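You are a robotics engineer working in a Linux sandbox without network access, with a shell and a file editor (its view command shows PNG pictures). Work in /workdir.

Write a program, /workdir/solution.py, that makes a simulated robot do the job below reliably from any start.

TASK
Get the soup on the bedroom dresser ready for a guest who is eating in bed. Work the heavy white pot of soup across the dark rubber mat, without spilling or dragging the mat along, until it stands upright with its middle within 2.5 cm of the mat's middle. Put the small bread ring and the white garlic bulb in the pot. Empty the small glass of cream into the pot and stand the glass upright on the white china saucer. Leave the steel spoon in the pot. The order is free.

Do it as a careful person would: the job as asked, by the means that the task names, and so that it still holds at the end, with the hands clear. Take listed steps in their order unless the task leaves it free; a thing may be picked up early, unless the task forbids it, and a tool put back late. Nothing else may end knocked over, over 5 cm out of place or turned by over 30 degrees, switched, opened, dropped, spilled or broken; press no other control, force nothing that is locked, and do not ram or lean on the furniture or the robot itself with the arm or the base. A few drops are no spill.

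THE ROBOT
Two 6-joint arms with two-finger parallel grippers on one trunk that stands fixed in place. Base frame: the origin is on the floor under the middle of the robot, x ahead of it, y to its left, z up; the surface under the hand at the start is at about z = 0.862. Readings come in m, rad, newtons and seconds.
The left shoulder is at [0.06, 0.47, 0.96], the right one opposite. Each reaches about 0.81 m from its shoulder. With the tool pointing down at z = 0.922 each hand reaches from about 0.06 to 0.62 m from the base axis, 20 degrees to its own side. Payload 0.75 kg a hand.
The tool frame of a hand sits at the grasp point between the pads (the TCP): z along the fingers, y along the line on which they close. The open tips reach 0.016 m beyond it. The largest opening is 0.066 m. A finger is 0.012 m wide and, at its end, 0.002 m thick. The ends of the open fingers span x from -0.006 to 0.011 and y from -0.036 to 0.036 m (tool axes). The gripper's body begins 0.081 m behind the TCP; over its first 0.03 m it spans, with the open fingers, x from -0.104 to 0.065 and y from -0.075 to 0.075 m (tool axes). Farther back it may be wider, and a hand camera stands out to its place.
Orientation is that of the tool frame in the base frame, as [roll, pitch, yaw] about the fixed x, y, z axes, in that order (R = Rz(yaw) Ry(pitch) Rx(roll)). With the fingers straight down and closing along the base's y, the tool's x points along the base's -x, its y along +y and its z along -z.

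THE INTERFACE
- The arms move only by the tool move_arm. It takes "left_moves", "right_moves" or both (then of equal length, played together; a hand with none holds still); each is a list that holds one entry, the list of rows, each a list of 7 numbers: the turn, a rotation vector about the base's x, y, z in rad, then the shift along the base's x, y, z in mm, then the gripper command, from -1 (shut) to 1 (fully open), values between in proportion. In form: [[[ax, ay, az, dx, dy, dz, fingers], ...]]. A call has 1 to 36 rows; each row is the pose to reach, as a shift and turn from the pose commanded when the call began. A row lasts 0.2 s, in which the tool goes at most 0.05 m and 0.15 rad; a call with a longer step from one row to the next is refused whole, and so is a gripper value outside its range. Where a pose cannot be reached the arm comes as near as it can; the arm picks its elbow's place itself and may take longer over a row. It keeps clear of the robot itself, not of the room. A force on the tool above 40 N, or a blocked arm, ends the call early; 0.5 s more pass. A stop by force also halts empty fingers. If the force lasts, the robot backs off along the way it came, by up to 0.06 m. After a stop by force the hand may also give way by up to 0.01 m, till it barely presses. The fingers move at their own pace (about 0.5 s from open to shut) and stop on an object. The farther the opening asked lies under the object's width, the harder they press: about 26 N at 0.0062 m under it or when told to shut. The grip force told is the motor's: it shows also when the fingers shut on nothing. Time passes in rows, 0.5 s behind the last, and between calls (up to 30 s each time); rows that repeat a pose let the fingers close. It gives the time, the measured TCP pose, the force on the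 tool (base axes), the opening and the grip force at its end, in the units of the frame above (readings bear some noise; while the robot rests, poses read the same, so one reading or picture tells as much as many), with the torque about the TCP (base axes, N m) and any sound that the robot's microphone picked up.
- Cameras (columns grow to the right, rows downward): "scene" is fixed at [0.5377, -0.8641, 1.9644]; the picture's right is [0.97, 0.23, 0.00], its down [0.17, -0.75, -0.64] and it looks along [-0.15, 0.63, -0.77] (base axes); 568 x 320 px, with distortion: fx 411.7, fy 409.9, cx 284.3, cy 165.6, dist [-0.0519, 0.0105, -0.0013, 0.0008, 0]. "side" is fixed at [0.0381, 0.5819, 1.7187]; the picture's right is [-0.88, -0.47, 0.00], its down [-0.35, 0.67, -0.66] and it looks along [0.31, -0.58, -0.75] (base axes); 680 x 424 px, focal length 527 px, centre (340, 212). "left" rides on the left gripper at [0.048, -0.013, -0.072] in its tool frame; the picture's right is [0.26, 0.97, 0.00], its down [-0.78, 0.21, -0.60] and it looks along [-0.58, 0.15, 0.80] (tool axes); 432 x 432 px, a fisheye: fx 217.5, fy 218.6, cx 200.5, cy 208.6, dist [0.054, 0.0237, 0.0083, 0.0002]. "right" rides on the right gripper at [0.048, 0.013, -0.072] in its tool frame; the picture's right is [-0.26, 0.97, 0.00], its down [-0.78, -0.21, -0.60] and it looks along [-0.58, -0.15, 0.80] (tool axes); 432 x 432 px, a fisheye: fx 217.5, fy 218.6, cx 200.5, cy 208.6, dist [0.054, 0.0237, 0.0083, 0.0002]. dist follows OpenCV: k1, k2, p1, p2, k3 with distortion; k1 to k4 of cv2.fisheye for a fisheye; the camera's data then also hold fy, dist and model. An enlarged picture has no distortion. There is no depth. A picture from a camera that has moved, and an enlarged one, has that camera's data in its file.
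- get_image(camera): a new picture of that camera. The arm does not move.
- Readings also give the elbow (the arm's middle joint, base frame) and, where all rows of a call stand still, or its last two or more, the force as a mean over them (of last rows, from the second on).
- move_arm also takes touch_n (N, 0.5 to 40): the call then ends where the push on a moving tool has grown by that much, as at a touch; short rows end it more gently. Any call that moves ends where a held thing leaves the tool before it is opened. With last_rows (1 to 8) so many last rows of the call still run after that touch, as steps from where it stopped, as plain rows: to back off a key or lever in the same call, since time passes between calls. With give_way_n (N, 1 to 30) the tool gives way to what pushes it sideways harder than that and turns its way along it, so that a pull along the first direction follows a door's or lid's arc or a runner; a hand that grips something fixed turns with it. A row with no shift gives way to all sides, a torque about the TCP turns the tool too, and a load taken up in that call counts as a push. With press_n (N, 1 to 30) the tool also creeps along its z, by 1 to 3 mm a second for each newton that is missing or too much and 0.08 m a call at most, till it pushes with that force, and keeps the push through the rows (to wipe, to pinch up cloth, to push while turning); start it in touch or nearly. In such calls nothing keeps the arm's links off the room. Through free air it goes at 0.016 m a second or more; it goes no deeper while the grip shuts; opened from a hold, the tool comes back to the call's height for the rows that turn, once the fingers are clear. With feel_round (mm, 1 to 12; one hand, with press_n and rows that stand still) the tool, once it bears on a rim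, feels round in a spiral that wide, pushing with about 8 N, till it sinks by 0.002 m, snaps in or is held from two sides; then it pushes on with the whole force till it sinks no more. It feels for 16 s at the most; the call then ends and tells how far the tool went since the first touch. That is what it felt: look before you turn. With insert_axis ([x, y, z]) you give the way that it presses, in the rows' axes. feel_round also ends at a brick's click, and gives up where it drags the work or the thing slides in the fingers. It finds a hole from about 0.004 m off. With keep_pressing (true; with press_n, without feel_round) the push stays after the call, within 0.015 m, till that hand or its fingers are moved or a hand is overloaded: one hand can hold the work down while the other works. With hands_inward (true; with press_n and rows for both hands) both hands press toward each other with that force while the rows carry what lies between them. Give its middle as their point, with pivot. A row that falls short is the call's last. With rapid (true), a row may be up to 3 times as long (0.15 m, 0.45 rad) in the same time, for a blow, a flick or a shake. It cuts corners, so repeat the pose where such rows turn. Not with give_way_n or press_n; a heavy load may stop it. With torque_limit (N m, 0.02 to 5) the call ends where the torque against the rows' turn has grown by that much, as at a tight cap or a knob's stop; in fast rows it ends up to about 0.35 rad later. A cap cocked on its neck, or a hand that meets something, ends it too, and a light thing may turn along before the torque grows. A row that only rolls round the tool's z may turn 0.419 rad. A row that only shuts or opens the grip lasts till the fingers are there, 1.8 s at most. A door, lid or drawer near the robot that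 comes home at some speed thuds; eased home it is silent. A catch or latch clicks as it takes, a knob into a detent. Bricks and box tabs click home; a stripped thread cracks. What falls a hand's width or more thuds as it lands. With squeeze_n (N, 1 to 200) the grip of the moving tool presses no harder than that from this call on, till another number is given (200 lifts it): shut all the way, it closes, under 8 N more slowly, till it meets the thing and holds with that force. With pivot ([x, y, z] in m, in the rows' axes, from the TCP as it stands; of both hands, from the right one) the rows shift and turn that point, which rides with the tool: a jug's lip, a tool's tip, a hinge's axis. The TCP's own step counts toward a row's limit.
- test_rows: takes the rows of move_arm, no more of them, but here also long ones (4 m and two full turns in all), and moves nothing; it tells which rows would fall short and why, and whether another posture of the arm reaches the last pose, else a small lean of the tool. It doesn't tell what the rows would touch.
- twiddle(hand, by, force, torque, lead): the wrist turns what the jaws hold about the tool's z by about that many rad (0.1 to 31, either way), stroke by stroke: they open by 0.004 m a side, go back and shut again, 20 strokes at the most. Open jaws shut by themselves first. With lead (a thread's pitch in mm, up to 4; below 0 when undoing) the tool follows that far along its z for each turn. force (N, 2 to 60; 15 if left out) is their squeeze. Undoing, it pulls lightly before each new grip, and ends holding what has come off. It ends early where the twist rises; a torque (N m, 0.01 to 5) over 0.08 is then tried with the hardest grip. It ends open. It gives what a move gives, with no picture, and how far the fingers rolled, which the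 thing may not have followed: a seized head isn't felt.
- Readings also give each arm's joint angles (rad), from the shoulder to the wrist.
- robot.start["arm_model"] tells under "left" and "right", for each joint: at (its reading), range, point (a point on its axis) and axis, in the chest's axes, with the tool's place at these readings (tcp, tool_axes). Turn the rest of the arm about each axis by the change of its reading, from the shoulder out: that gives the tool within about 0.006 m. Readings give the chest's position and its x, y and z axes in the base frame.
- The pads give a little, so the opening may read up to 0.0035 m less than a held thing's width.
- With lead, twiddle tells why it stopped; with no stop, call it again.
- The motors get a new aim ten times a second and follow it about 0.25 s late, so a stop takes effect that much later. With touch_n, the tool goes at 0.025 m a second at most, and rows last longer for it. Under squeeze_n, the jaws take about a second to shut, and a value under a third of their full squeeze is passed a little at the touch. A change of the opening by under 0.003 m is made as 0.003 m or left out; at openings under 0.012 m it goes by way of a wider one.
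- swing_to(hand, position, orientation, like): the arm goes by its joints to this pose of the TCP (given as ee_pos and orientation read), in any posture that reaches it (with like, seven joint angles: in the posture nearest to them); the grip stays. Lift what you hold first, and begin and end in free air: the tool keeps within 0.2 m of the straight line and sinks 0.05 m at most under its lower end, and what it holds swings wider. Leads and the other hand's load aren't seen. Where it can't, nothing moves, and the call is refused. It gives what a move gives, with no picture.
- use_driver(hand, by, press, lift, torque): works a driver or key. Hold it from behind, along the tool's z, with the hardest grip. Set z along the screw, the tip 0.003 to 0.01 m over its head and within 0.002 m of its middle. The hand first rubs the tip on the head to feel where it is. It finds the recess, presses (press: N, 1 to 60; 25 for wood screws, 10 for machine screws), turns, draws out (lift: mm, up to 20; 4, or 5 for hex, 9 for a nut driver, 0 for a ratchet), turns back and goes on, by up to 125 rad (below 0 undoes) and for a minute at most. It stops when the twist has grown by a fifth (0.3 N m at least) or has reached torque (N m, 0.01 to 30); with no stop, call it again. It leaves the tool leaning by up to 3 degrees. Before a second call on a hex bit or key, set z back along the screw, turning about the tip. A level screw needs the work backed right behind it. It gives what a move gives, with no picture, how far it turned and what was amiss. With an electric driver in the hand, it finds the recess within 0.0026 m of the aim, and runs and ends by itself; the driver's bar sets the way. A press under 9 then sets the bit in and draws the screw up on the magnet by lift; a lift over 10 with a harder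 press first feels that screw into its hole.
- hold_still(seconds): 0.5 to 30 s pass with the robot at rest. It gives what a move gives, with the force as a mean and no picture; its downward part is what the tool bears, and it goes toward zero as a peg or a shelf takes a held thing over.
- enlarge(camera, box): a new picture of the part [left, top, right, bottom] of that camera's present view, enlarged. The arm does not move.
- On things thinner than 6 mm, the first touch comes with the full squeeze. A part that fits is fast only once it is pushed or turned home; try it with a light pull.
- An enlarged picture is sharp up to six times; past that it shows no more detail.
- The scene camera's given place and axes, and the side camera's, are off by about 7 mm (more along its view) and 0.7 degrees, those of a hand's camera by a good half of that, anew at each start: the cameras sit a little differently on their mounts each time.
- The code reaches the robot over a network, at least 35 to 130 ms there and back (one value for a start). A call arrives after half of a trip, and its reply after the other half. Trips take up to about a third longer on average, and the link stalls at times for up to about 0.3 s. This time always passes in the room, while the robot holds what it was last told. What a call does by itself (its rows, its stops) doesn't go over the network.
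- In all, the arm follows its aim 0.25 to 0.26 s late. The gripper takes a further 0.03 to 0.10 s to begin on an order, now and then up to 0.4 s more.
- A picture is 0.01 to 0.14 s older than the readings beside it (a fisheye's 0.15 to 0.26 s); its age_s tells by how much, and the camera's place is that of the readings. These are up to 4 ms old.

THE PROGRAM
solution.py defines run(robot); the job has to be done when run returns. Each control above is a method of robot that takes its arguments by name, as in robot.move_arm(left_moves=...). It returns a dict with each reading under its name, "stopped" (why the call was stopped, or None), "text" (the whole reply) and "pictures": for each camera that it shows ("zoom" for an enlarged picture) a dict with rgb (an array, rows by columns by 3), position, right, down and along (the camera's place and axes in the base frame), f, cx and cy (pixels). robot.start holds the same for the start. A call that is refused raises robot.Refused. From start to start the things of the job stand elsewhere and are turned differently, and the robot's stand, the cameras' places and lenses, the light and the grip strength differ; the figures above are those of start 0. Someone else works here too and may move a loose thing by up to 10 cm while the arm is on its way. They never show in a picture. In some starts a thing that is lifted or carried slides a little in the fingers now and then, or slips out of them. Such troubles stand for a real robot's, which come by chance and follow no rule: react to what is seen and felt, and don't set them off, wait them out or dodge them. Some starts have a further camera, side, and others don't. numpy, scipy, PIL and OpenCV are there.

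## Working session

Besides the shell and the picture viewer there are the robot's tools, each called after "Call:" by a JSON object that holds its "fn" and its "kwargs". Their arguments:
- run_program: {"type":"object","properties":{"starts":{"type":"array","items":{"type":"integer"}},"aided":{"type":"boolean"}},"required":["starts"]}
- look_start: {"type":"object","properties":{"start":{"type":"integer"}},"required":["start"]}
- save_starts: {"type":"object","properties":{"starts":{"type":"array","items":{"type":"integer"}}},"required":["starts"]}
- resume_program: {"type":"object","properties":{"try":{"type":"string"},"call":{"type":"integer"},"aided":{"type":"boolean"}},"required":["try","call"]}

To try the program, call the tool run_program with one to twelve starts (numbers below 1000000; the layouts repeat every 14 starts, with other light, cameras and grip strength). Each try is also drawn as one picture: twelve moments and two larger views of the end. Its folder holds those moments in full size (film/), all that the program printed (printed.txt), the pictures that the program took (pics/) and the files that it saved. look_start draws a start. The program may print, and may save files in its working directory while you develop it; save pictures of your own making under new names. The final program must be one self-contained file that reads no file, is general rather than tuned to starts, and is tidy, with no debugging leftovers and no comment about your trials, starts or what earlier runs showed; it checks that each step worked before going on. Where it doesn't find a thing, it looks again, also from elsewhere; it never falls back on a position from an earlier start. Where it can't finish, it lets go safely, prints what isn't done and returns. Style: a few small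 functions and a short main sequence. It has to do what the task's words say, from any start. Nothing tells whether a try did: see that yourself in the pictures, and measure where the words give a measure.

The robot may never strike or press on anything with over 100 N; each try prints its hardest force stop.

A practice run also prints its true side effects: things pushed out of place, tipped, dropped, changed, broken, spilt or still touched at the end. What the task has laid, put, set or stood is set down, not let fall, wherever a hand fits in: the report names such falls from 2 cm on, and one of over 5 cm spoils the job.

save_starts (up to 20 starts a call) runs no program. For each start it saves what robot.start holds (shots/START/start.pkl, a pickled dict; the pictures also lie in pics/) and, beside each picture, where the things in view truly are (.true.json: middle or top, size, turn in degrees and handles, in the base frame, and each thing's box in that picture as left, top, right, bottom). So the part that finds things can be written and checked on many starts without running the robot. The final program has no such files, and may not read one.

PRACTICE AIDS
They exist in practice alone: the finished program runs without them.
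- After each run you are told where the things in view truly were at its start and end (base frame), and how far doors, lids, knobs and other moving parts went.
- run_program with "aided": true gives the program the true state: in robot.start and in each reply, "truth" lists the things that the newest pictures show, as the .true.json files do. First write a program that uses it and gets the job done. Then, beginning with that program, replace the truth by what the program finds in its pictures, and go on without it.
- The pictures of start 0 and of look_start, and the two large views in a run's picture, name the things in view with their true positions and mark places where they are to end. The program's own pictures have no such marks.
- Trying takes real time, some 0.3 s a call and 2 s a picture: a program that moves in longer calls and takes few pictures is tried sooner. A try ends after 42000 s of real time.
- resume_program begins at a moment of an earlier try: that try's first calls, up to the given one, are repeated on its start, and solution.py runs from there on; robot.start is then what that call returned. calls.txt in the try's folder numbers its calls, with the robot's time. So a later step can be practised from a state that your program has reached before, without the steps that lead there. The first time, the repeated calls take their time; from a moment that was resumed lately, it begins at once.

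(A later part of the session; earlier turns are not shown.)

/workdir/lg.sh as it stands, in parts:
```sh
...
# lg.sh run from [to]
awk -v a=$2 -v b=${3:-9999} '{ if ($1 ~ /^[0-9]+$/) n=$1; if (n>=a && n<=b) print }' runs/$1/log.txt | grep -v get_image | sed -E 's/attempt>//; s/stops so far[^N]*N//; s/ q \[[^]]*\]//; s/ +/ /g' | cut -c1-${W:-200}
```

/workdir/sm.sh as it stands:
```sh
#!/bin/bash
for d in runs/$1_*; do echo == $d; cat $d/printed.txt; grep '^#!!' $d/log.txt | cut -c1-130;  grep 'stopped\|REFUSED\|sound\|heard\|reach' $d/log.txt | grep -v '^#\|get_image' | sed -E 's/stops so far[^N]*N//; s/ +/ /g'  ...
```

Call:
{"fn": "run_program", "kwargs": {"starts": [2,3,5,6,9,12], "aided": true}}

```text
start 2: the program ran to its end; ended at 412 s after 281 calls; force stops 3, the hardest at 50 N; side effects: none; picture: runs/009_start2/film.png
truly, at the start (base frame, m): small enamel pot middle [0.42, -0.02, 0.908], turned 0.0 degrees; bar mat middle [0.42, -0.1, 0.864], turned -90.0 degrees; hard bread ring middle [0.294, -0.448, 0.867], turned -118.0 degrees; small pot top [0.42, -0.02, 0.87], turned 0.0 degrees; garlic middle [0.419, -0.305, 0.882], turned 83.0 degrees; small glass middle [0.323, 0.166, 0.89], turned 141.0 degrees; saucer top [0.468, 0.145, 0.866], turned 82.0 degrees; soup spoon middle [0.591, -0.118, 0.866], turned -90.0 degrees; humidifier dial middle [0.375, 0.37, 0.906], turned to 0.0 degrees (shut 0.0, open 90.0); lid middle [0.6, 0.5, 1.055], turned -90.0 degrees; air humidifier middle [0.494, 0.35, 1.009], turned -90.0 degrees; bottle of soft water middle [0.6, 0.5, 0.961], turned -90.0 degrees; radio volume knob middle [0.599, -0.349, 1.445], turned to 0.0 degrees (shut 0.0, open 270.0); battery charger middle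 [0.525, -0.35, 0.877], turned -90.0 degrees; radio tuning knob middle [0.598, -0.389, 1.445], turned to 0.0 degrees (shut 0.0, open 270.0); home preserves book middle [0.628, 0.422, 1.496], turned -90.0 degrees
truly, at the end (base frame, m): small enamel pot middle [0.42, -0.1, 0.908], turned 0.0 degrees; bar mat middle [0.42, -0.099, 0.864], turned -90.0 degrees; hard bread ring middle [0.294, -0.448, 0.867], turned -118.0 degrees; small pot top [0.42, -0.1, 0.87], turned 0.0 degrees; garlic middle [0.43, -0.063, 0.89], turned 139.0 degrees; small glass middle [0.473, 0.148, 0.894], turned 174.0 degrees; saucer top [0.468, 0.145, 0.866], turned 82.0 degrees; soup spoon middle [0.407, -0.111, 0.917], turned -75.0 degrees; humidifier dial middle [0.375, 0.37, 0.906], turned to 0.0 degrees (shut 0.0, open 90.0); air humidifier middle [0.494, 0.35, 1.009], turned -90.0 degrees; lid middle [0.6, 0.5, 1.055], turned -90.0 degrees; battery charger middle [0.525, -0.35, 0.877], turned -90.0 degrees; radio volume knob middle [0.599, -0.349, 1.445], turned to 0.0 degrees (shut 0.0, open 270.0); radio tuning knob middle [0.598, -0.389, 1.445], turned to 0.0 degrees (shut 0.0, open 270.0); saucer middle [0.468, 0.145, 0.872], turned 82.0 degrees
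truly, parts that move: humidifier dial turns from 0 (shut) to 90 (open) degrees: 0 at the start, 0 to 0 on the way, 0 at the end; radio volume knob turns from 0 (shut) to 270 (open) degrees: 0 at the start, 0 to 0 on the way, 0 at the end; radio tuning knob turns from 0 (shut) to 270 (open) degrees: 0 at the start, 0 to 0 on the way, 0 at the end; battery charger left spring contact slides from 0 (shut) to 4 (open) mm: -0 at the start, -0 to -0 on the way, -0 at the end; battery charger middle spring contact slides from 0 (shut) to 4 (open) mm: -0 at the start, -0 to -0 on the way, -0 at the end; battery charger right spring contact slides from 0 (shut) to 4 (open) mm: -0 at the start, -0 to -0 on the way, -0 at the end; left dresser top drawer slides from 0 (shut) to 300 (open) mm: 0 at the start, 0 to 0 on the way, 0 at the end; right dresser top drawer slides from 0 (shut) to 300 (open) mm: 0 at the start, 0 to 0 on the way, 0 at the end

start 3: the program ran to its end; ended at 429 s after 277 calls; force stops 0; side effects: none; picture: runs/009_start3/film.png
truly, at the start (base frame, m): small enamel pot middle [0.42, 0.03, 0.908], turned 0.0 degrees; bar mat middle [0.42, -0.05, 0.864], turned -90.0 degrees; hard bread ring middle [0.316, -0.332, 0.867], turned -124.0 degrees; small pot top [0.42, 0.03, 0.87], turned 0.0 degrees; garlic middle [0.42, -0.29, 0.882], turned 112.0 degrees; small glass middle [0.314, 0.153, 0.89], turned 12.0 degrees; saucer top [0.508, 0.194, 0.866], turned 95.0 degrees; soup spoon middle [0.591, -0.067, 0.866], turned -90.0 degrees; humidifier dial middle [0.375, 0.42, 0.906], turned to 0.0 degrees (shut 0.0, open 90.0); air humidifier middle [0.494, 0.4, 1.009], turned -90.0 degrees; lid middle [0.6, 0.55, 1.055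], turned -90.0 degrees; desk fan vanes middle [0.531, -0.71, 1.082], turned to 0.0 degrees (shut 0.0, open 180.0); phone charging pad middle [0.528, -0.5, 0.867], turned -90.0 degrees; bottle of soft water middle [0.6, 0.55, 0.961], turned -90.0 degrees; battery charger middle [0.525, -0.3, 0.877], turned -90.0 degrees; desk fan speed dial middle [0.515, -0.71, 0.909], turned to 0.0 degrees (shut 0.0, open 120.0)
truly, at the end (base frame, m): small enamel pot middle [0.43, -0.036, 0.908], turned 7.0 degrees; bar mat middle [0.42, -0.051, 0.864], turned -90.0 degrees; hard bread ring middle [0.478, -0.036, 0.882], turned -145.0 degrees; small pot top [0.43, -0.036, 0.87], turned 7.0 degrees; garlic middle [0.434, -0.003, 0.89], turned 169.0 degrees; small glass middle [0.516, 0.197, 0.894], turned 56.0 degrees; saucer top [0.508, 0.194, 0.866], turned 95.0 degrees; soup spoon middle [0.417, -0.043, 0.92], turned -59.0 degrees; humidifier dial middle [0.375, 0.42, 0.906], turned to 0.0 degrees (shut 0.0, open 90.0); air humidifier middle [0.494, 0.4, 1.009], turned -90.0 degrees; lid middle [0.6, 0.55, 1.055], turned -90.0 degrees; battery charger middle [0.525, -0.3, 0.877], turned -90.0 degrees; radio tuning knob middle [0.599, -0.339, 1.445], turned to 0.0 degrees (shut 0.0, open 270.0); radio volume knob middle [0.599, -0.299, 1.445], turned to 0.0 degrees (shut 0.0, open 270.0)
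truly, parts that move: humidifier dial turns from 0 (shut) to 90 (open) degrees: 0 at the start, 0 to 0 on the way, 0 at the end; desk fan vanes turns from 0 (shut) to 180 (open) degrees: 0 at the start, 0 to 0 on the way, 0 at the end; desk fan speed dial turns from 0 (shut) to 120 (open) degrees: 0 at the start, 0 to 0 on the way, 0 at the end; radio volume knob turns from 0 (shut) to 270 (open) degrees: 0 at the start, 0 to 0 on the way, 0 at the end; battery charger left spring contact slides from 0 (shut) to 4 (open) mm: -0 at the start, -0 to -0 on the way, -0 at the end; battery charger middle spring contact slides from 0 (shut) to 4 (open) mm: -0 at the start, -0 to -0 on the way, -0 at the end; battery charger right spring contact slides from 0 (shut) to 4 (open) mm: -0 at the start, -0 to -0 on the way, -0 at the end; right dresser top drawer slides from 0 (shut) to 300 (open) mm: 0 at the start, 0 to 0 on the way, 0 at the end

start 5: the program ran to its end; ended at 357 s after 237 calls; force stops 0; side effects: none; picture: runs/009_start5/film.png
truly, at the start (base frame, m): small enamel pot middle [0.42, -0.02, 0.908], turned 0.0 degrees; bar mat middle [0.42, -0.1, 0.864], turned -90.0 degrees; hard bread ring middle [0.435, -0.364, 0.867], turned -1.0 degrees; small pot top [0.42, -0.02, 0.87], turned 0.0 degrees; garlic middle [0.361, -0.414, 0.882], turned -105.0 degrees; small glass middle [0.309, 0.149, 0.89], turned -27.0 degrees; saucer top [0.51, 0.15, 0.866], turned -90.0 degrees; soup spoon middle [0.591, -0.118, 0.866], turned -90.0 degrees; humidifier dial middle [0.375, 0.37, 0.906], turned to 0.0 degrees (shut 0.0, open 90.0); lid middle [0.6, 0.5, 1.055], turned -90.0 degrees; air humidifier middle [0.494, 0.35, 1.009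], turned -90.0 degrees; bottle of soft water middle [0.6, 0.5, 0.961], turned -90.0 degrees; radio volume knob middle [0.599, -0.349, 1.445], turned to 0.0 degrees (shut 0.0, open 270.0); battery charger middle [0.525, -0.35, 0.877], turned -90.0 degrees; battery charger left spring contact middle [0.566, -0.331, 0.888], slid to -0.0 (shut 0.0, open 0.004); radio tuning knob middle [0.598, -0.389, 1.445], turned to 0.0 degrees (shut 0.0, open 270.0)
truly, at the end (base frame, m): small enamel pot middle [0.412, -0.1, 0.908], turned 2.0 degrees; bar mat middle [0.42, -0.101, 0.864], turned -90.0 degrees; hard bread ring middle [0.403, -0.127, 0.891], turned 76.0 degrees; small pot top [0.412, -0.1, 0.87], turned 2.0 degrees; garlic middle [0.415, -0.069, 0.89], turned -32.0 degrees; small glass middle [0.513, 0.151, 0.894], turned 8.0 degrees; saucer top [0.51, 0.15, 0.866], turned -90.0 degrees; soup spoon middle [0.399, -0.106, 0.917], turned -77.0 degrees; humidifier dial middle [0.375, 0.37, 0.906], turned to 0.0 degrees (shut 0.0, open 90.0); air humidifier middle [0.494, 0.35, 1.009], turned -90.0 degrees; battery charger middle [0.525, -0.35, 0.877], turned -90.0 degrees; battery charger middle spring contact middle [0.566, -0.35, 0.888], slid to -0.0 (shut 0.0, open 0.004); battery charger left spring contact middle [0.566, -0.331, 0.888], slid to -0.0 (shut 0.0, open 0.004); battery charger right spring contact middle [0.566, -0.369, 0.888], slid to -0.0 (shut 0.0, open 0.004); radio volume knob middle [0.599, -0.349, 1.445], turned to 0.0 degrees (shut 0.0, open 270.0); radio tuning knob middle [0.598, -0.389, 1.445], turned to 0.0 degrees (shut 0.0, open 270.0)
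truly, parts that move: humidifier dial turns from 0 (shut) to 90 (open) degrees: 0 at the start, 0 to 0 on the way, 0 at the end; radio volume knob turns from 0 (shut) to 270 (open) degrees: 0 at the start, 0 to 0 on the way, 0 at the end; battery charger left spring contact slides from 0 (shut) to 4 (open) mm: -0 at the start, -0 to -0 on the way, -0 at the end; radio tuning knob turns from 0 (shut) to 270 (open) degrees: 0 at the start, 0 to 0 on the way, 0 at the end; battery charger middle spring contact slides from 0 (shut) to 4 (open) mm: -0 at the start, -0 to -0 on the way, -0 at the end; battery charger right spring contact slides from 0 (shut) to 4 (open) mm: -0 at the start, -0 to -0 on the way, -0 at the end; left dresser top drawer slides from 0 (shut) to 300 (open) mm: 0 at the start, 0 to 0 on the way, 0 at the end; right dresser top drawer slides from 0 (shut) to 300 (open) mm: 0 at the start, 0 to 0 on the way, 0 at the end

start 6: the program ran to its end; ended at 498 s after 319 calls; force stops 0; side effects: none; picture: runs/009_start6/film.png
truly, at the start (base frame, m): small enamel pot middle [0.42, 0.03, 0.908], turned 0.0 degrees; bar mat middle [0.42, -0.05, 0.864], turned -90.0 degrees; hard bread ring middle [0.299, -0.326, 0.867], turned 118.0 degrees; small pot top [0.42, 0.03, 0.87], turned 0.0 degrees; garlic middle [0.41, -0.39, 0.882], turned -126.0 degrees; small glass middle [0.306, 0.276, 0.89], turned 130.0 degrees; saucer top [0.566, 0.187, 0.866], turned 179.0 degrees; soup spoon middle [0.591, -0.067, 0.866], turned -90.0 degrees; humidifier dial middle [0.375, 0.42, 0.906], turned to 0.0 degrees (shut 0.0, open 90.0); air humidifier middle [0.494, 0.4, 1.009], turned -90.0 degrees; lid middle [0.6, 0.55, 1.055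], turned -90.0 degrees; desk fan vanes middle [0.531, -0.71, 1.082], turned to 0.0 degrees (shut 0.0, open 180.0); phone charging pad middle [0.528, -0.5, 0.867], turned -90.0 degrees; bottle of soft water middle [0.6, 0.55, 0.961], turned -90.0 degrees; battery charger middle [0.525, -0.3, 0.877], turned -90.0 degrees; desk fan speed dial middle [0.515, -0.71, 0.909], turned to 0.0 degrees (shut 0.0, open 120.0)
truly, at the end (base frame, m): small enamel pot middle [0.415, -0.051, 0.908], turned 1.0 degrees; bar mat middle [0.42, -0.051, 0.864], turned -90.0 degrees; hard bread ring middle [0.299, -0.326, 0.867], turned 118.0 degrees; small pot top [0.415, -0.051, 0.87], turned 1.0 degrees; garlic middle [0.423, -0.024, 0.89], turned -60.0 degrees; small glass middle [0.566, 0.185, 0.894], turned 137.0 degrees; saucer top [0.566, 0.187, 0.866], turned 179.0 degrees; soup spoon middle [0.4, -0.06, 0.917], turned -73.0 degrees; humidifier dial middle [0.375, 0.42, 0.906], turned to 0.0 degrees (shut 0.0, open 90.0); air humidifier middle [0.494, 0.4, 1.009], turned -90.0 degrees; battery charger middle [0.525, -0.3, 0.877], turned -90.0 degrees; radio tuning knob middle [0.599, -0.339, 1.445], turned to 0.0 degrees (shut 0.0, open 270.0); radio volume knob middle [0.599, -0.299, 1.445], turned to 0.0 degrees (shut 0.0, open 270.0); battery charger right spring contact middle [0.566, -0.319, 0.888], slid to -0.0 (shut 0.0, open 0.004); battery charger middle spring contact middle [0.566, -0.3, 0.888], slid to -0.0 (shut 0.0, open 0.004); battery charger left spring contact middle [0.566, -0.281, 0.888], slid to -0.0 (shut 0.0, open 0.004)
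truly, parts that move: humidifier dial turns from 0 (shut) to 90 (open) degrees: 0 at the start, 0 to 0 on the way, 0 at the end; desk fan vanes turns from 0 (shut) to 180 (open) degrees: 0 at the start, 0 to 0 on the way, 0 at the end; desk fan speed dial turns from 0 (shut) to 120 (open) degrees: 0 at the start, 0 to 0 on the way, 0 at the end; battery charger left spring contact slides from 0 (shut) to 4 (open) mm: -0 at the start, -0 to -0 on the way, -0 at the end; battery charger middle spring contact slides from 0 (shut) to 4 (open) mm: -0 at the start, -0 to -0 on the way, -0 at the end; battery charger right spring contact slides from 0 (shut) to 4 (open) mm: -0 at the start, -0 to -0 on the way, -0 at the end; radio tuning knob turns from 0 (shut) to 270 (open) degrees: 0 at the start, 0 to 0 on the way, 0 at the end; left dresser top drawer slides from 0 (shut) to 300 (open) mm: 0 at the start, 0 to 0 on the way, 0 at the end

start 9: the program ran to its end; ended at 461 s after 304 calls; force stops 0; side effects: none; picture: runs/009_start9/film.png
truly, at the start (base frame, m): small enamel pot middle [0.42, 0.03, 0.908], turned 0.0 degrees; bar mat middle [0.42, -0.05, 0.864], turned -90.0 degrees; hard bread ring middle [0.295, -0.398, 0.867], turned 98.0 degrees; small pot top [0.42, 0.03, 0.87], turned 0.0 degrees; garlic middle [0.426, -0.309, 0.882], turned -172.0 degrees; small glass middle [0.394, 0.255, 0.89], turned 103.0 degrees; saucer top [0.565, 0.203, 0.866], turned -168.0 degrees; soup spoon middle [0.591, -0.067, 0.866], turned -90.0 degrees; humidifier dial middle [0.375, 0.42, 0.906], turned to 0.0 degrees (shut 0.0, open 90.0); air humidifier middle [0.494, 0.4, 1.009], turned -90.0 degrees; lid middle [0.6, 0.55, 1.055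], turned -90.0 degrees; bottle of soft water middle [0.6, 0.55, 0.961], turned -90.0 degrees; home preserves book middle [0.628, 0.472, 1.496], turned -90.0 degrees; short stories book middle [0.616, 0.407, 1.502], turned -90.0 degrees; city walks book middle [0.623, 0.436, 1.501], turned -90.0 degrees; battery charger middle [0.525, -0.3, 0.877], turned -90.0 degrees
truly, at the end (base frame, m): small enamel pot middle [0.417, -0.049, 0.908], turned 1.0 degrees; bar mat middle [0.42, -0.051, 0.864], turned -90.0 degrees; hard bread ring middle [0.359, -0.414, 0.867], turned 94.0 degrees; small pot top [0.417, -0.049, 0.87], turned 1.0 degrees; garlic middle [0.417, -0.019, 0.89], turned -110.0 degrees; small glass middle [0.57, 0.201, 0.894], turned 97.0 degrees; saucer top [0.565, 0.203, 0.866], turned -168.0 degrees; soup spoon middle [0.405, -0.059, 0.916], turned -73.0 degrees; humidifier dial middle [0.375, 0.42, 0.906], turned to 0.0 degrees (shut 0.0, open 90.0); air humidifier middle [0.494, 0.4, 1.009], turned -90.0 degrees; battery charger middle [0.525, -0.3, 0.877], turned -90.0 degrees; radio tuning knob middle [0.599, -0.339, 1.445], turned to 0.0 degrees (shut 0.0, open 270.0); radio volume knob middle [0.599, -0.299, 1.445], turned to 0.0 degrees (shut 0.0, open 270.0); battery charger right spring contact middle [0.566, -0.319, 0.888], slid to -0.0 (shut 0.0, open 0.004); battery charger middle spring contact middle [0.566, -0.3, 0.888], slid to -0.0 (shut 0.0, open 0.004); battery charger left spring contact middle [0.566, -0.281, 0.888], slid to -0.0 (shut 0.0, open 0.004)
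truly, parts that move: humidifier dial turns from 0 (shut) to 90 (open) degrees: 0 at the start, 0 to 0 on the way, 0 at the end; radio volume knob turns from 0 (shut) to 270 (open) degrees: 0 at the start, 0 to 0 on the way, 0 at the end; battery charger left spring contact slides from 0 (shut) to 4 (open) mm: -0 at the start, -0 to -0 on the way, -0 at the end; battery charger middle spring contact slides from 0 (shut) to 4 (open) mm: -0 at the start, -0 to -0 on the way, -0 at the end; battery charger right spring contact slides from 0 (shut) to 4 (open) mm: -0 at the start, -0 to -0 on the way, -0 at the end; radio tuning knob turns from 0 (shut) to 270 (open) degrees: 0 at the start, 0 to 0 on the way, 0 at the end; left dresser top drawer slides from 0 (shut) to 300 (open) mm: 0 at the start, 0 to 0 on the way, 0 at the end; right dresser top drawer slides from 0 (shut) to 300 (open) mm: 0 at the start, 0 to 0 on the way, 0 at the end

start 12: the program ran to its end; ended at 464 s after 306 calls; force stops 0; side effects: none; picture: runs/009_start12/film.png
truly, at the start (base frame, m): small enamel pot middle [0.42, 0.03, 0.908], turned 0.0 degrees; bar mat middle [0.42, -0.05, 0.864], turned -90.0 degrees; hard bread ring middle [0.319, -0.244, 0.867], turned -33.0 degrees; small pot top [0.42, 0.03, 0.87], turned 0.0 degrees; garlic middle [0.42, -0.247, 0.882], turned -156.0 degrees; small glass middle [0.319, 0.179, 0.89], turned 42.0 degrees; saucer top [0.558, 0.205, 0.866], turned -10.0 degrees; soup spoon middle [0.591, -0.067, 0.866], turned -90.0 degrees; humidifier dial middle [0.375, 0.42, 0.906], turned to 0.0 degrees (shut 0.0, open 90.0); air humidifier middle [0.494, 0.4, 1.009], turned -90.0 degrees; lid middle [0.6, 0.55,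 1.055], turned -90.0 degrees; desk fan vanes middle [0.531, -0.71, 1.082], turned to 0.0 degrees (shut 0.0, open 180.0); phone charging pad middle [0.528, -0.5, 0.867], turned -90.0 degrees; bottle of soft water middle [0.6, 0.55, 0.961], turned -90.0 degrees; battery charger middle [0.525, -0.3, 0.877], turned -90.0 degrees; desk fan speed dial middle [0.515, -0.71, 0.909], turned to 0.0 degrees (shut 0.0, open 120.0)
truly, at the end (base frame, m): small enamel pot middle [0.417, -0.049, 0.908], turned 0.0 degrees; bar mat middle [0.42, -0.051, 0.864], turned -90.0 degrees; hard bread ring middle [0.339, -0.318, 0.867], turned -38.0 degrees; small pot top [0.417, -0.049, 0.87], turned 0.0 degrees; garlic middle [0.42, -0.015, 0.89], turned -107.0 degrees; small glass middle [0.555, 0.204, 0.894], turned 85.0 degrees; saucer top [0.558, 0.205, 0.866], turned -10.0 degrees; soup spoon middle [0.405, -0.058, 0.916], turned -74.0 degrees; humidifier dial middle [0.375, 0.42, 0.906], turned to 0.0 degrees (shut 0.0, open 90.0); air humidifier middle [0.494, 0.4, 1.009], turned -90.0 degrees; lid middle [0.6, 0.55, 1.055], turned -90.0 degrees; battery charger middle [0.525, -0.3, 0.877], turned -90.0 degrees; radio tuning knob middle [0.599, -0.339, 1.445], turned to 0.0 degrees (shut 0.0, open 270.0); radio volume knob middle [0.599, -0.299, 1.445], turned to 0.0 degrees (shut 0.0, open 270.0)
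truly, parts that move: humidifier dial turns from 0 (shut) to 90 (open) degrees: 0 at the start, 0 to 0 on the way, 0 at the end; desk fan vanes turns from 0 (shut) to 180 (open) degrees: 0 at the start, 0 to 0 on the way, 0 at the end; desk fan speed dial turns from 0 (shut) to 120 (open) degrees: 0 at the start, 0 to 0 on the way, 0 at the end; radio volume knob turns from 0 (shut) to 270 (open) degrees: 0 at the start, 0 to 0 on the way, 0 at the end; battery charger left spring contact slides from 0 (shut) to 4 (open) mm: -0 at the start, -0 to -0 on the way, -0 at the end; battery charger middle spring contact slides from 0 (shut) to 4 (open) mm: -0 at the start, -0 to -0 on the way, -0 at the end; battery charger right spring contact slides from 0 (shut) to 4 (open) mm: -0 at the start, -0 to -0 on the way, -0 at the end; right dresser top drawer slides from 0 (shut) to 300 (open) mm: 0 at the start, 0 to 0 on the way, 0 at the end
```

```bash
cd /workdir && ./sm.sh 009
```

```text
== runs/009_start12
#!! TROUBLE add_ring the bread ring has slipped out
#!! TROUBLE add_ring the bread ring has slipped out
#!! TROUBLE add_ring the bread ring has slipped out
saucer 78 59; humidifier 54; pot 99 96 94 97 95 94 81 86 85 83 80 56 79; garlic 55 58; glass 92 81; spoon 49 44 48; bread 91 98 98 91 97 91 98; 
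== runs/009_start2
#!! TROUBLE add_ring the right hand was stopped in row 1 (right hand): the force on the tool passed its limit at 46 N (the reading
#!! TROUBLE add_ring the right hand was stopped in row 1 (right hand): the force on the tool passed its limit at 50 N (the reading
#!! TROUBLE add_ring the right hand was stopped in row 1 (right hand): the force on the tool passed its limit at 45 N (the reading
#!! TROUBLE stand_spoon the spoon is not in the fingers
#!! ASSIST spoon (np.float64(0.5183116875078391), array([ 0.6903, -0.3014,  0.862 ]), np.float64(-13.0))
154 243.4 add_ring>take_food>touch_down r 1 d [0.0, 0.0, -2.5] tip [ 0.2906 -0.4504 0.8618] e [0, 0, 3] F [-2.8, 2.4, 3.6] o 0.0655 0.1 q [0.06, -0.29, 2.53, 0.07, 0.78, -0.03] stopped in row 1 (right hand): the force on the tool passed its limit at 
168 256.9 add_ring>take_food>touch_down r 1 d [0.0, 0.0, -2.5] tip [ 0.2895 -0.4508 0.8621] e [0, 0, 3] F [-5.0, 3.0, 3.0] o 0.0655 0.0 q [0.06, -0.28, 2.52, 0.08, 0.79, -0.03] stopped in row 1 (right hand): the force on the tool passed its limit at 
182 270.2 add_ring>take_food>touch_down r 1 d [0.0, 0.0, -2.5] tip [ 0.2892 -0.4502 0.862 ] e [0, 0, 3] F [-3.8, 3.4, 2.8] o 0.0655 0.1 q [0.06, -0.29, 2.54, 0.07, 0.78, -0.04] stopped in row 1 (right hand): the force on the tool passed its limit at 
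saucer 73 71; humidifier 54; pot 97 76 92 97 83 96 78 88 58 80; garlic 78 60; glass 93 73; spoon 47 40 36 28 45; bread 94 1.00 99 99; 
== runs/009_start3
#!! TROUBLE add_ring the bread ring is not in the fingers
#!! TROUBLE add_ring the bread ring is not in the fingers
#!! TROUBLE add_ring the right hand was stopped in row 14 (right hand): the held thing left the tool; the commanded pose is now th
#!! TROUBLE add_garlic the bread ring has slipped out
#!! ASSIST pot (np.float64(0.5894637325210789), array([ 0.4328, -0.0443,  0.862 ]), np.float64(0.0))
199 315.7 add_ring>lay_in_pot>look_at_pot>look_closely>travel r 14 d [60.6, 258.9, 19.7] tip [ 0.4043 -0.0735 1.0389] e [16, 4, -7] F [3.7, 5.4, 5.1] o 0.0258 0.1 q [0.95, 0.22, 1.39, -0.2, 1.02, 0.4] heard: thud stopped in row 14 (right hand): the h
saucer 72 62; humidifier 56; pot 86 97 96 76 83 89 86 85 82 55 79; garlic 84 75; glass 89 88; spoon 55 47 49; bread 94 98 93 98 94 99; 
== runs/009_start5
#!! ASSIST pot (np.float64(0.4909108551547058), array([ 0.4226, -0.0983,  0.862 ]), np.float64(0.0))
saucer 81 62; humidifier 49; pot 1.00 88 97 87 93 88 85 80 83 76 50 74; garlic 45 38; glass 81 69; spoon 50 54 46; bread 85 97; 
== runs/009_start6
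#!! TROUBLE add_ring the bread ring has slipped out
#!! TROUBLE add_ring the bread ring has slipped out
#!! TROUBLE add_ring the bread ring has slipped out
#!! TROUBLE stand_spoon the spoon is not in the fingers
#!! ASSIST pot (np.float64(0.5117842924051474), array([ 0.4222, -0.046 ,  0.862 ]), np.float64(0.0))
saucer 79 68; humidifier 49; pot 1.00 1.00 98 79 97 98 91 84 84 85 80 50 79; garlic 66 61; glass 95 87; spoon 52 44 49 50 55; bread 92 98 92 97 91 98; 
== runs/009_start9
#!! TROUBLE add_ring the bread ring has slipped out
#!! TROUBLE add_ring the bread ring has slipped out
#!! TROUBLE add_ring the bread ring has slipped out
saucer 81 76; humidifier 49; pot 91 98 96 92 97 96 86 86 85 85 79 68 76; garlic 71 55; glass 93 92; spoon 56 43 48; bread 93 99 92 1.00 92 99; 
```

```bash
cd /workdir && f(){ grep -v get_image runs/$1/log.txt | grep 'add_ring' | grep -v 'travel\|seek' | sed -E 's/add_ring>//; s/take_food>//; s/ q \[[^]]*\]//; s/ +/ /g; s/stops so far[^N]*N//' | cut -c1-135 | sed -n "$2"; }; echo 12; f 009_start12 4,16p; echo 2; f 009_start2 4,12p; echo 3; f 009_start3 5,15p; echo 3b; grep 'add_ring' runs/009_start3/log.txt | grep 'shut' | cut -c1-200
```

```text
12
150 237.2 touch_down>settle r 4 d [-1.1, -0.4, -29.1] tip [ 0.3415 -0.3219 0.8756] e [1, -2, 0] F [1.4, -0.1, 5.9] o 0.0656 0.0
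151 237.9 touch_down r 1 d [-0.2, -0.1, -3.2] tip [ 0.3411 -0.3222 0.8736] e [0, 0, 0] F [1.3, -0.2, 5.9] o 0.0656 0.0
152 238.7 touch_down r 1 d [0.0, 0.0, -2.5] tip [ 0.3416 -0.3218 0.8708] e [1, 0, 0] F [0.9, -1.0, 7.0] o 0.0656 0.0
153 239.5 touch_down r 1 d [-0.1, -0.1, -2.9] tip [ 0.341 -0.3222 0.8681] e [-1, 0, 0] F [0.3, -0.5, 6.8] o 0.0656 0.0
154 240.3 touch_down r 1 d [-0.4, -0.2, -2.8] tip [ 0.3406 -0.3222 0.8648] e [0, 0, -1] F [1.4, -0.6, 7.4] o 0.0656 0.1
155 241.1 touch_down r 1 d [-1.0, -0.5, -3.4] tip [ 0.3404 -0.3222 0.8631] e [0, 0, 1] F [0.5, -1.0, 14.3] o 0.0656 0.0
156 241.8 touch_down r 1 d [-0.3, -0.2, -2.8] tip [ 0.3406 -0.322 0.8631] e [0, 0, 3] F [1.9, -1.4, 23.1] o 0.0651 0.1
157 242.6 touch_down r 1 d [-0.4, -0.2, -2.8] tip [ 0.3408 -0.3219 0.863 ] e [0, 0, 2] F [-4.9, -2.9, 27.3] o 0.0651 0.2
158 243.4 touch_down r 1 d [0.0, 0.0, 2.9] tip [ 0.3404 -0.3221 0.863 ] e [0, 0, -3] F [-9.1, -7.2, 13.6] o 0.0653 0.0
159 249.4 grasp>shut r 3 d [0.0, 0.0, 0.0] tip [ 0.3393 -0.3202 0.8629] e [-1, 2, 0] F [-2.6, -1.6, 18.9] o 0.0602 8.1
160 251.2 grasp>lift r 6 d [3.6, 2.0, 38.9] tip [ 0.3389 -0.3221 0.8841] e [0, -2, -9] F [2.2, 0.9, -9.7] o 0.0408 0.1
165 259.1 lay_in_pot>settle r 7 d [14.4, 10.8, -54.3] tip [ 0.4059 -0.0609 0.9897] e [-2, 1, -13] F [-12.6, -14.2, -5.4] o 0.0 7.9
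166 260.5 lay_in_pot>settle r 4 d [7.4, 3.0, -13.2] tip [ 0.4116 -0.0596 0.9758] e [-2, -2, -8] F [-15.0, -16.2, -6.4] o 0.0 7.3
2
150 239.8 touch_down r 1 d [-2.7, -0.2, -5.3] tip [ 0.2938 -0.4506 0.8693] e [-2, 0, -2] F [1.1, -1.0, 7.4] o 0.0658 0.0
151 240.6 touch_down r 1 d [-1.8, -0.1, -4.1] tip [ 0.292 -0.4504 0.8653] e [-2, 0, -1] F [0.0, -2.1, 5.8] o 0.0658 0.0
152 241.4 touch_down r 1 d [-1.8, -0.1, -4.0] tip [ 0.2907 -0.4503 0.8617] e [-1, 0, -1] F [3.0, -1.5, 18.1] o 0.0655 0.2
153 242.3 touch_down r 1 d [-2.4, -0.2, -4.0] tip [ 0.2908 -0.4504 0.8616] e [0, 0, 2] F [5.3, -0.7, 28.8] o 0.0655 0.1
154 243.4 touch_down r 1 d [0.0, 0.0, -2.5] tip [ 0.2906 -0.4504 0.8618] e [0, 0, 3] F [-2.8, 2.4, 3.6] o 0.0655 0.1  stopped in row 1 
#!! TROUBLE add_ring the right hand was stopped in row 1 (right hand): the force on the tool passed its limit at 46 N (the readings are
157 245.2 open r 1 d [0.0, 0.0, 0.0] tip [ 0.2906 -0.4503 0.8618] e [0, 0, 0] F [-5.0, 1.4, 5.6] o 0.0655 0.0 
161 250.1 settle r 4 d [-6.7, -0.8, -28.6] tip [ 0.2961 -0.4521 0.9063] e [-1, 0, 1] F [-0.4, 0.5, 6.5] o 0.0658 0.0 
162 251.7 touch_down>settle r 5 d [0.0, 0.2, -30.7] tip [ 0.2959 -0.4515 0.8756] e [-1, 0, 0] F [1.6, -1.0, 8.3] o 0.0658 0.1 
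3
146 231.7 touch_down r 1 d [-2.1, -1.1, -4.8] tip [ 0.3096 -0.3406 0.8636] e [-3, -2, -2] F [0.6, 0.0, 4.8] o 0.0656 0.0
147 232.5 touch_down r 1 d [-1.8, -1.0, -4.4] tip [ 0.3097 -0.3405 0.8632] e [0, 0, 2] F [3.5, -2.3, 21.6] o 0.0653 0.1
148 233.3 touch_down r 1 d [-0.0, -0.0, -2.5] tip [ 0.3099 -0.3405 0.8632] e [0, 0, 3] F [-0.4, -3.7, 32.6] o 0.0653 0.2
149 234.1 touch_down r 1 d [0.0, 0.0, 2.6] tip [ 0.3099 -0.3405 0.8632] e [0, 0, -3] F [-2.0, -3.3, 24.9] o 0.0653 0.0
150 240.1 grasp>shut r 3 d [0.0, 0.0, 0.0] tip [ 0.3097 -0.3395 0.8631] e [0, 1, 0] F [-7.6, -2.1, 16.5] o 0.0456 8.3
151 241.9 grasp>lift r 6 d [5.2, 2.8, 39.6] tip [ 0.3093 -0.3415 0.8867] e [0, -2, -6] F [0.3, 0.2, -9.3] o 0.0238 0.1
#!! TROUBLE add_ring the bread ring is not in the fingers
154 244.2 open r 1 d [0.0, 0.0, 0.0] tip [ 0.3096 -0.3415 0.8872] e [0, 0, 0] F [1.5, -0.6, -6.5] o 0.066 0.1
162 258.4 settle r 4 d [-1.3, -0.8, -19.7] tip [ 0.3189 -0.3376 0.9004] e [-2, -2, -5] F [0.9, 0.5, 6.9] o 0.066 0.1
163 259.8 touch_down>settle r 4 d [-0.8, 0.4, -28.9] tip [ 0.319 -0.3372 0.8713] e [-2, -2, -5] F [1.5, 0.6, 6.6] o 0.066 0.1
164 261.0 touch_down>settle r 3 d [7.3, 4.2, 12.6] tip [ 0.3207 -0.3351 0.8725] e [-1, 0, -3] F [0.4, -1.1, -9.0] o 0.066 0.1
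3b
150 240.1 add_ring>take_food>grasp>shut r 3 d [0.0, 0.0, 0.0] tip [ 0.3097 -0.3395  0.8631] e [0, 1, 0] F [-7.6, -2.1, 16.5] o 0.0456 8.3 q [0.5, -0.12, 2.36, 0.02, 0.75, 0.01]
171 271.8 add_ring>take_food>grasp>shut r 3 d [0.0, 0.0, 0.0] tip [ 0.3158 -0.3399  0.8633] e [1, -3, 0] F [3.1, -2.0, 17.9] o 0.0371 6.0 q [0.48, -0.11, 2.35, 0.02, 0.74, -0.0]
195 307.3 add_ring>take_food>grasp>shut r 3 d [0.0, 0.0, 0.0] tip [ 0.3281 -0.3299  0.8634] e [-1, 2, 0] F [-2.7, -0.7, 15.5] o 0.049 7.7 q [0.5, -0.06, 2.3, 0.02, 0.75, 0.02]
```

```bash
cd /workdir && for s in 2 6; do grep -B12 -A2 'TROUBLE stand_spoon' runs/009_start$s/log.txt | grep -v get_image | sed -E 's/stand_spoon>take_spoon>//; s/ q \[[^]]*\]//; s/ +/ /g; s/stops so far[^N]*N//; s/.*(soup spoon.*)/\1/' | cut -c1-125; grep '# locate spoon' runs/009_start$s/log.txt | cut -c1-90; done; for s in 2 3 5 6 9 12; do echo -n "$s: "; grep 'touch_down [lr]' runs/009_start$s/log.txt | grep -v add_ring | awk '{k=$3; sub(/>touch_down/,"",k); n[k]++; match($0,/tip \[[^]]*\]/); t=substr($0,RSTART+RLENGTH-7,6); match($0,/F \[[^]]*\]/); split(substr($0,RSTART,RLENGTH-1),f,","); if(f[3]+0>m[k])m[k]=f[3]+0; z[k]=t} END{for(k in n) printf "%s n%d z%s F%d | ",substr(k,1,8) (k~/take/?"T":""),n[k],z[k],m[k]; print ""}'; done
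```

```text
224 334.2 touch_down>settle r 3 d [3.5, 0.7, 12.3] tip [ 0.5465 -0.2364 0.8748] e [-1, -1, -3] F [-3.6, -0.6, -1.7] o 0.0307 
225 335.0 touch_down r 1 d [-3.5, -1.9, -10.6] tip [ 0.5473 -0.2369 0.8746] e [1, -1, 2] F [6.3, 3.4, 3.3] o 0.0307 0.1 
226 335.8 touch_down r 1 d [-0.9, -0.5, -7.6] tip [ 0.5468 -0.2384 0.8717] e [0, -1, 0] F [-2.0, -0.9, 3.7] o 0.0307 0.0 
227 336.6 touch_down r 1 d [-1.3, -0.7, -4.3] tip [ 0.5465 -0.2383 0.869 ] e [0, 0, 0] F [3.1, 2.1, 6.5] o 0.0307 0.0 
228 337.4 touch_down r 1 d [-0.4, -0.2, -3.0] tip [ 0.5457 -0.2383 0.8654] e [-1, 0, -1] F [3.1, 1.8, 5.5] o 0.0307 0.0 
229 338.3 touch_down r 1 d [-1.3, -0.7, -4.0] tip [ 0.5452 -0.2387 0.8632] e [-1, 0, 0] F [0.8, 0.0, 6.3] o 0.0307 0.0 
230 339.1 touch_down r 1 d [-0.1, -0.0, -3.0] tip [ 0.5454 -0.2384 0.863 ] e [0, 0, 2] F [11.9, 4.0, 14.2] o 0.0302 0.0 
231 339.9 touch_down r 1 d [-0.2, -0.1, -2.7] tip [ 0.5454 -0.2384 0.8629] e [0, 0, 2] F [10.1, 5.0, 15.9] o 0.0302 0.1 
232 340.7 touch_down r 1 d [0.0, 0.0, 2.7] tip [ 0.5454 -0.2384 0.8629] e [0, 0, -3] F [5.5, 1.8, 10.9] o 0.0302 0.0 
233 342.1 grasp>shut r 3 d [0.0, 0.0, 0.0] tip [ 0.5448 -0.2376 0.8628] e [-1, 1, 0] F [0.9, 2.1, 7.8] o 0.0 23.9 
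234 344.0 grasp>lift r 6 d [3.0, 1.6, 45.4] tip [ 0.5415 -0.2411 0.8762] e [-3, -4, -17] F [-1.2, -1.3, -9.0] o 0.0 23.8 
235 345.6 grasp>lift r 5 d [0.0, 0.0, 16.6] tip [ 0.5428 -0.24 0.8924] e [1, 1, 0] F [-0.9, -1.1, -8.5] o 0.0 23.4 
#!! TROUBLE stand_spoon the spoon is not in the fingers
soup spoon', [0.622, -0.285, 0.866], 0)]
# locate spoon 0.47 [ 0.6589 -0.1183] 0.3 err [ 2. -0.] z 0.866 yaw -90.0 tilt 0
# locate spoon 0.40 [ 0.6633 -0.1194] 0.0 err [ 7. -1.] z 0.866 yaw -90.0 tilt 0
# locate spoon 0.36 [ 0.6473 -0.2358] 0.0 err [ 2. -1.] z 0.866 yaw -91.0 tilt 0
# locate spoon 0.28 [ 0.2722 -0.0539] -79.3 err [-414.  246.] z 0.866 yaw -103.0 tilt 0
# locate spoon 0.45 [ 0.6858 -0.3003] -12.0 err [ 0. -1.] z 0.866 yaw -103.0 tilt 0
266 422.6 open r 1 d [0.0, 0.0, 0.0] tip [ 0.5543 -0.1891 0.9163] e [-1, -2, -4] F [-3.5, -1.2, 2.6] o 0.0315 0.0
267 424.0 touch_down>settle r 4 d [-5.4, -2.4, -26.4] tip [ 0.5495 -0.1889 0.8944] e [-3, 0, -4] F [3.0, 3.2, 5.7] o 0.0315 0
268 425.4 touch_down>settle r 4 d [2.3, 0.5, -16.0] tip [ 0.5497 -0.1903 0.8754] e [-2, -2, -3] F [-7.8, -4.1, 2.7] o 0.0315 
269 426.2 touch_down r 1 d [-2.4, -1.6, -5.8] tip [ 0.5495 -0.1901 0.8726] e [0, 0, 0] F [3.4, 2.6, 5.1] o 0.0315 0.0
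270 427.0 touch_down r 1 d [-1.3, -0.9, -4.9] tip [ 0.5479 -0.191 0.8677] e [-2, -1, -2] F [4.3, 2.7, 4.9] o 0.0315 0.0
271 427.8 touch_down r 1 d [-1.1, -0.7, -4.8] tip [ 0.5475 -0.1914 0.8657] e [0, 0, 1] F [-1.6, 0.6, 6.9] o 0.0315 0.3
272 428.6 touch_down r 1 d [-0.2, -0.1, -2.7] tip [ 0.5476 -0.1913 0.8656] e [0, 0, 2] F [3.3, 3.3, 10.7] o 0.0315 0.0
273 429.4 touch_down r 1 d [0.0, 0.0, -2.5] tip [ 0.5478 -0.1911 0.8654] e [0, 0, 2] F [4.1, 5.1, 15.8] o 0.0312 0.1
274 430.2 touch_down r 1 d [0.0, 0.0, 2.7] tip [ 0.5478 -0.1911 0.8654] e [0, 0, -3] F [-3.4, -1.3, 11.5] o 0.0312 0.0
275 431.6 grasp>shut r 3 d [0.0, 0.0, 0.0] tip [ 0.5474 -0.1872 0.8651] e [0, 4, 0] F [2.6, 5.5, 9.7] o 0.0 21.1
276 433.4 grasp>lift r 6 d [4.0, 2.6, 46.7] tip [ 0.5462 -0.1932 0.8777] e [-1, -6, -17] F [-1.6, -1.4, -9.2] o 0.0 21.2
277 435.0 grasp>lift r 5 d [0.0, 0.0, 17.4] tip [ 0.5467 -0.1927 0.8963] e [0, 0, 1] F [-2.0, -1.7, -9.5] o 0.0 21.2
#!! TROUBLE stand_spoon the spoon is not in the fingers
soup spoon', [0.593, -0.241, 0.866], 0)]
# locate spoon 0.52 [ 0.6656 -0.07  ] -0.7 err [ 9. -3.] z 0.866 yaw -90.0 tilt 0
# locate spoon 0.44 [ 0.6656 -0.0711] -0.7 err [ 9. -4.] z 0.866 yaw -90.0 tilt 0
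# locate spoon 0.49 [ 0.6515 -0.1903] -1.0 err [ 4. -4.] z 0.866 yaw -90.0 tilt 0
# locate spoon 0.50 [ 0.6589 -0.27  ] -24.0 err [ 6. -3.] z 0.866 yaw -113.0 tilt 0
# locate spoon 0.55 [ 0.6594 -0.2722] -23.7 err [ 6. -6.] z 0.866 yaw -113.0 tilt 0
2: lay_spoo n7 z0.8639 F10 | stand_spT n17 z0.864  F15 | lay_spooT n5 z0.8656 F7 | stand_gl n5 z0.8871 F17 | 
3: lay_spoo n5 z0.8669 F13 | stand_spT n6 z0.8663 F14 | lay_spooT n5 z0.8687 F14 | stand_gl n3 z0.8991 F4 | 
5: lay_spoo n6 z0.8683 F12 | stand_spT n5 z0.8683 F17 | lay_spooT n6 z0.8689 F8 | stand_gl n5 z0.8878 F15 | 
6: lay_spoo n6 z0.8672 F13 | stand_spT n13 z0.8667 F15 | lay_spooT n4 z0.8691 F13 | stand_gl n5 z0.885  F12 | 
9: lay_spoo n6 z0.8647 F14 | stand_spT n6 z0.8638 F14 | lay_spooT n7 z0.8666 F16 | stand_gl n5 z0.885  F12 | 
12: lay_spoo n6 z0.8663 F15 | stand_spT n5 z0.865  F14 | lay_spooT n5 z0.868  F15 | stand_gl n5 z0.8836 F14 | 
```

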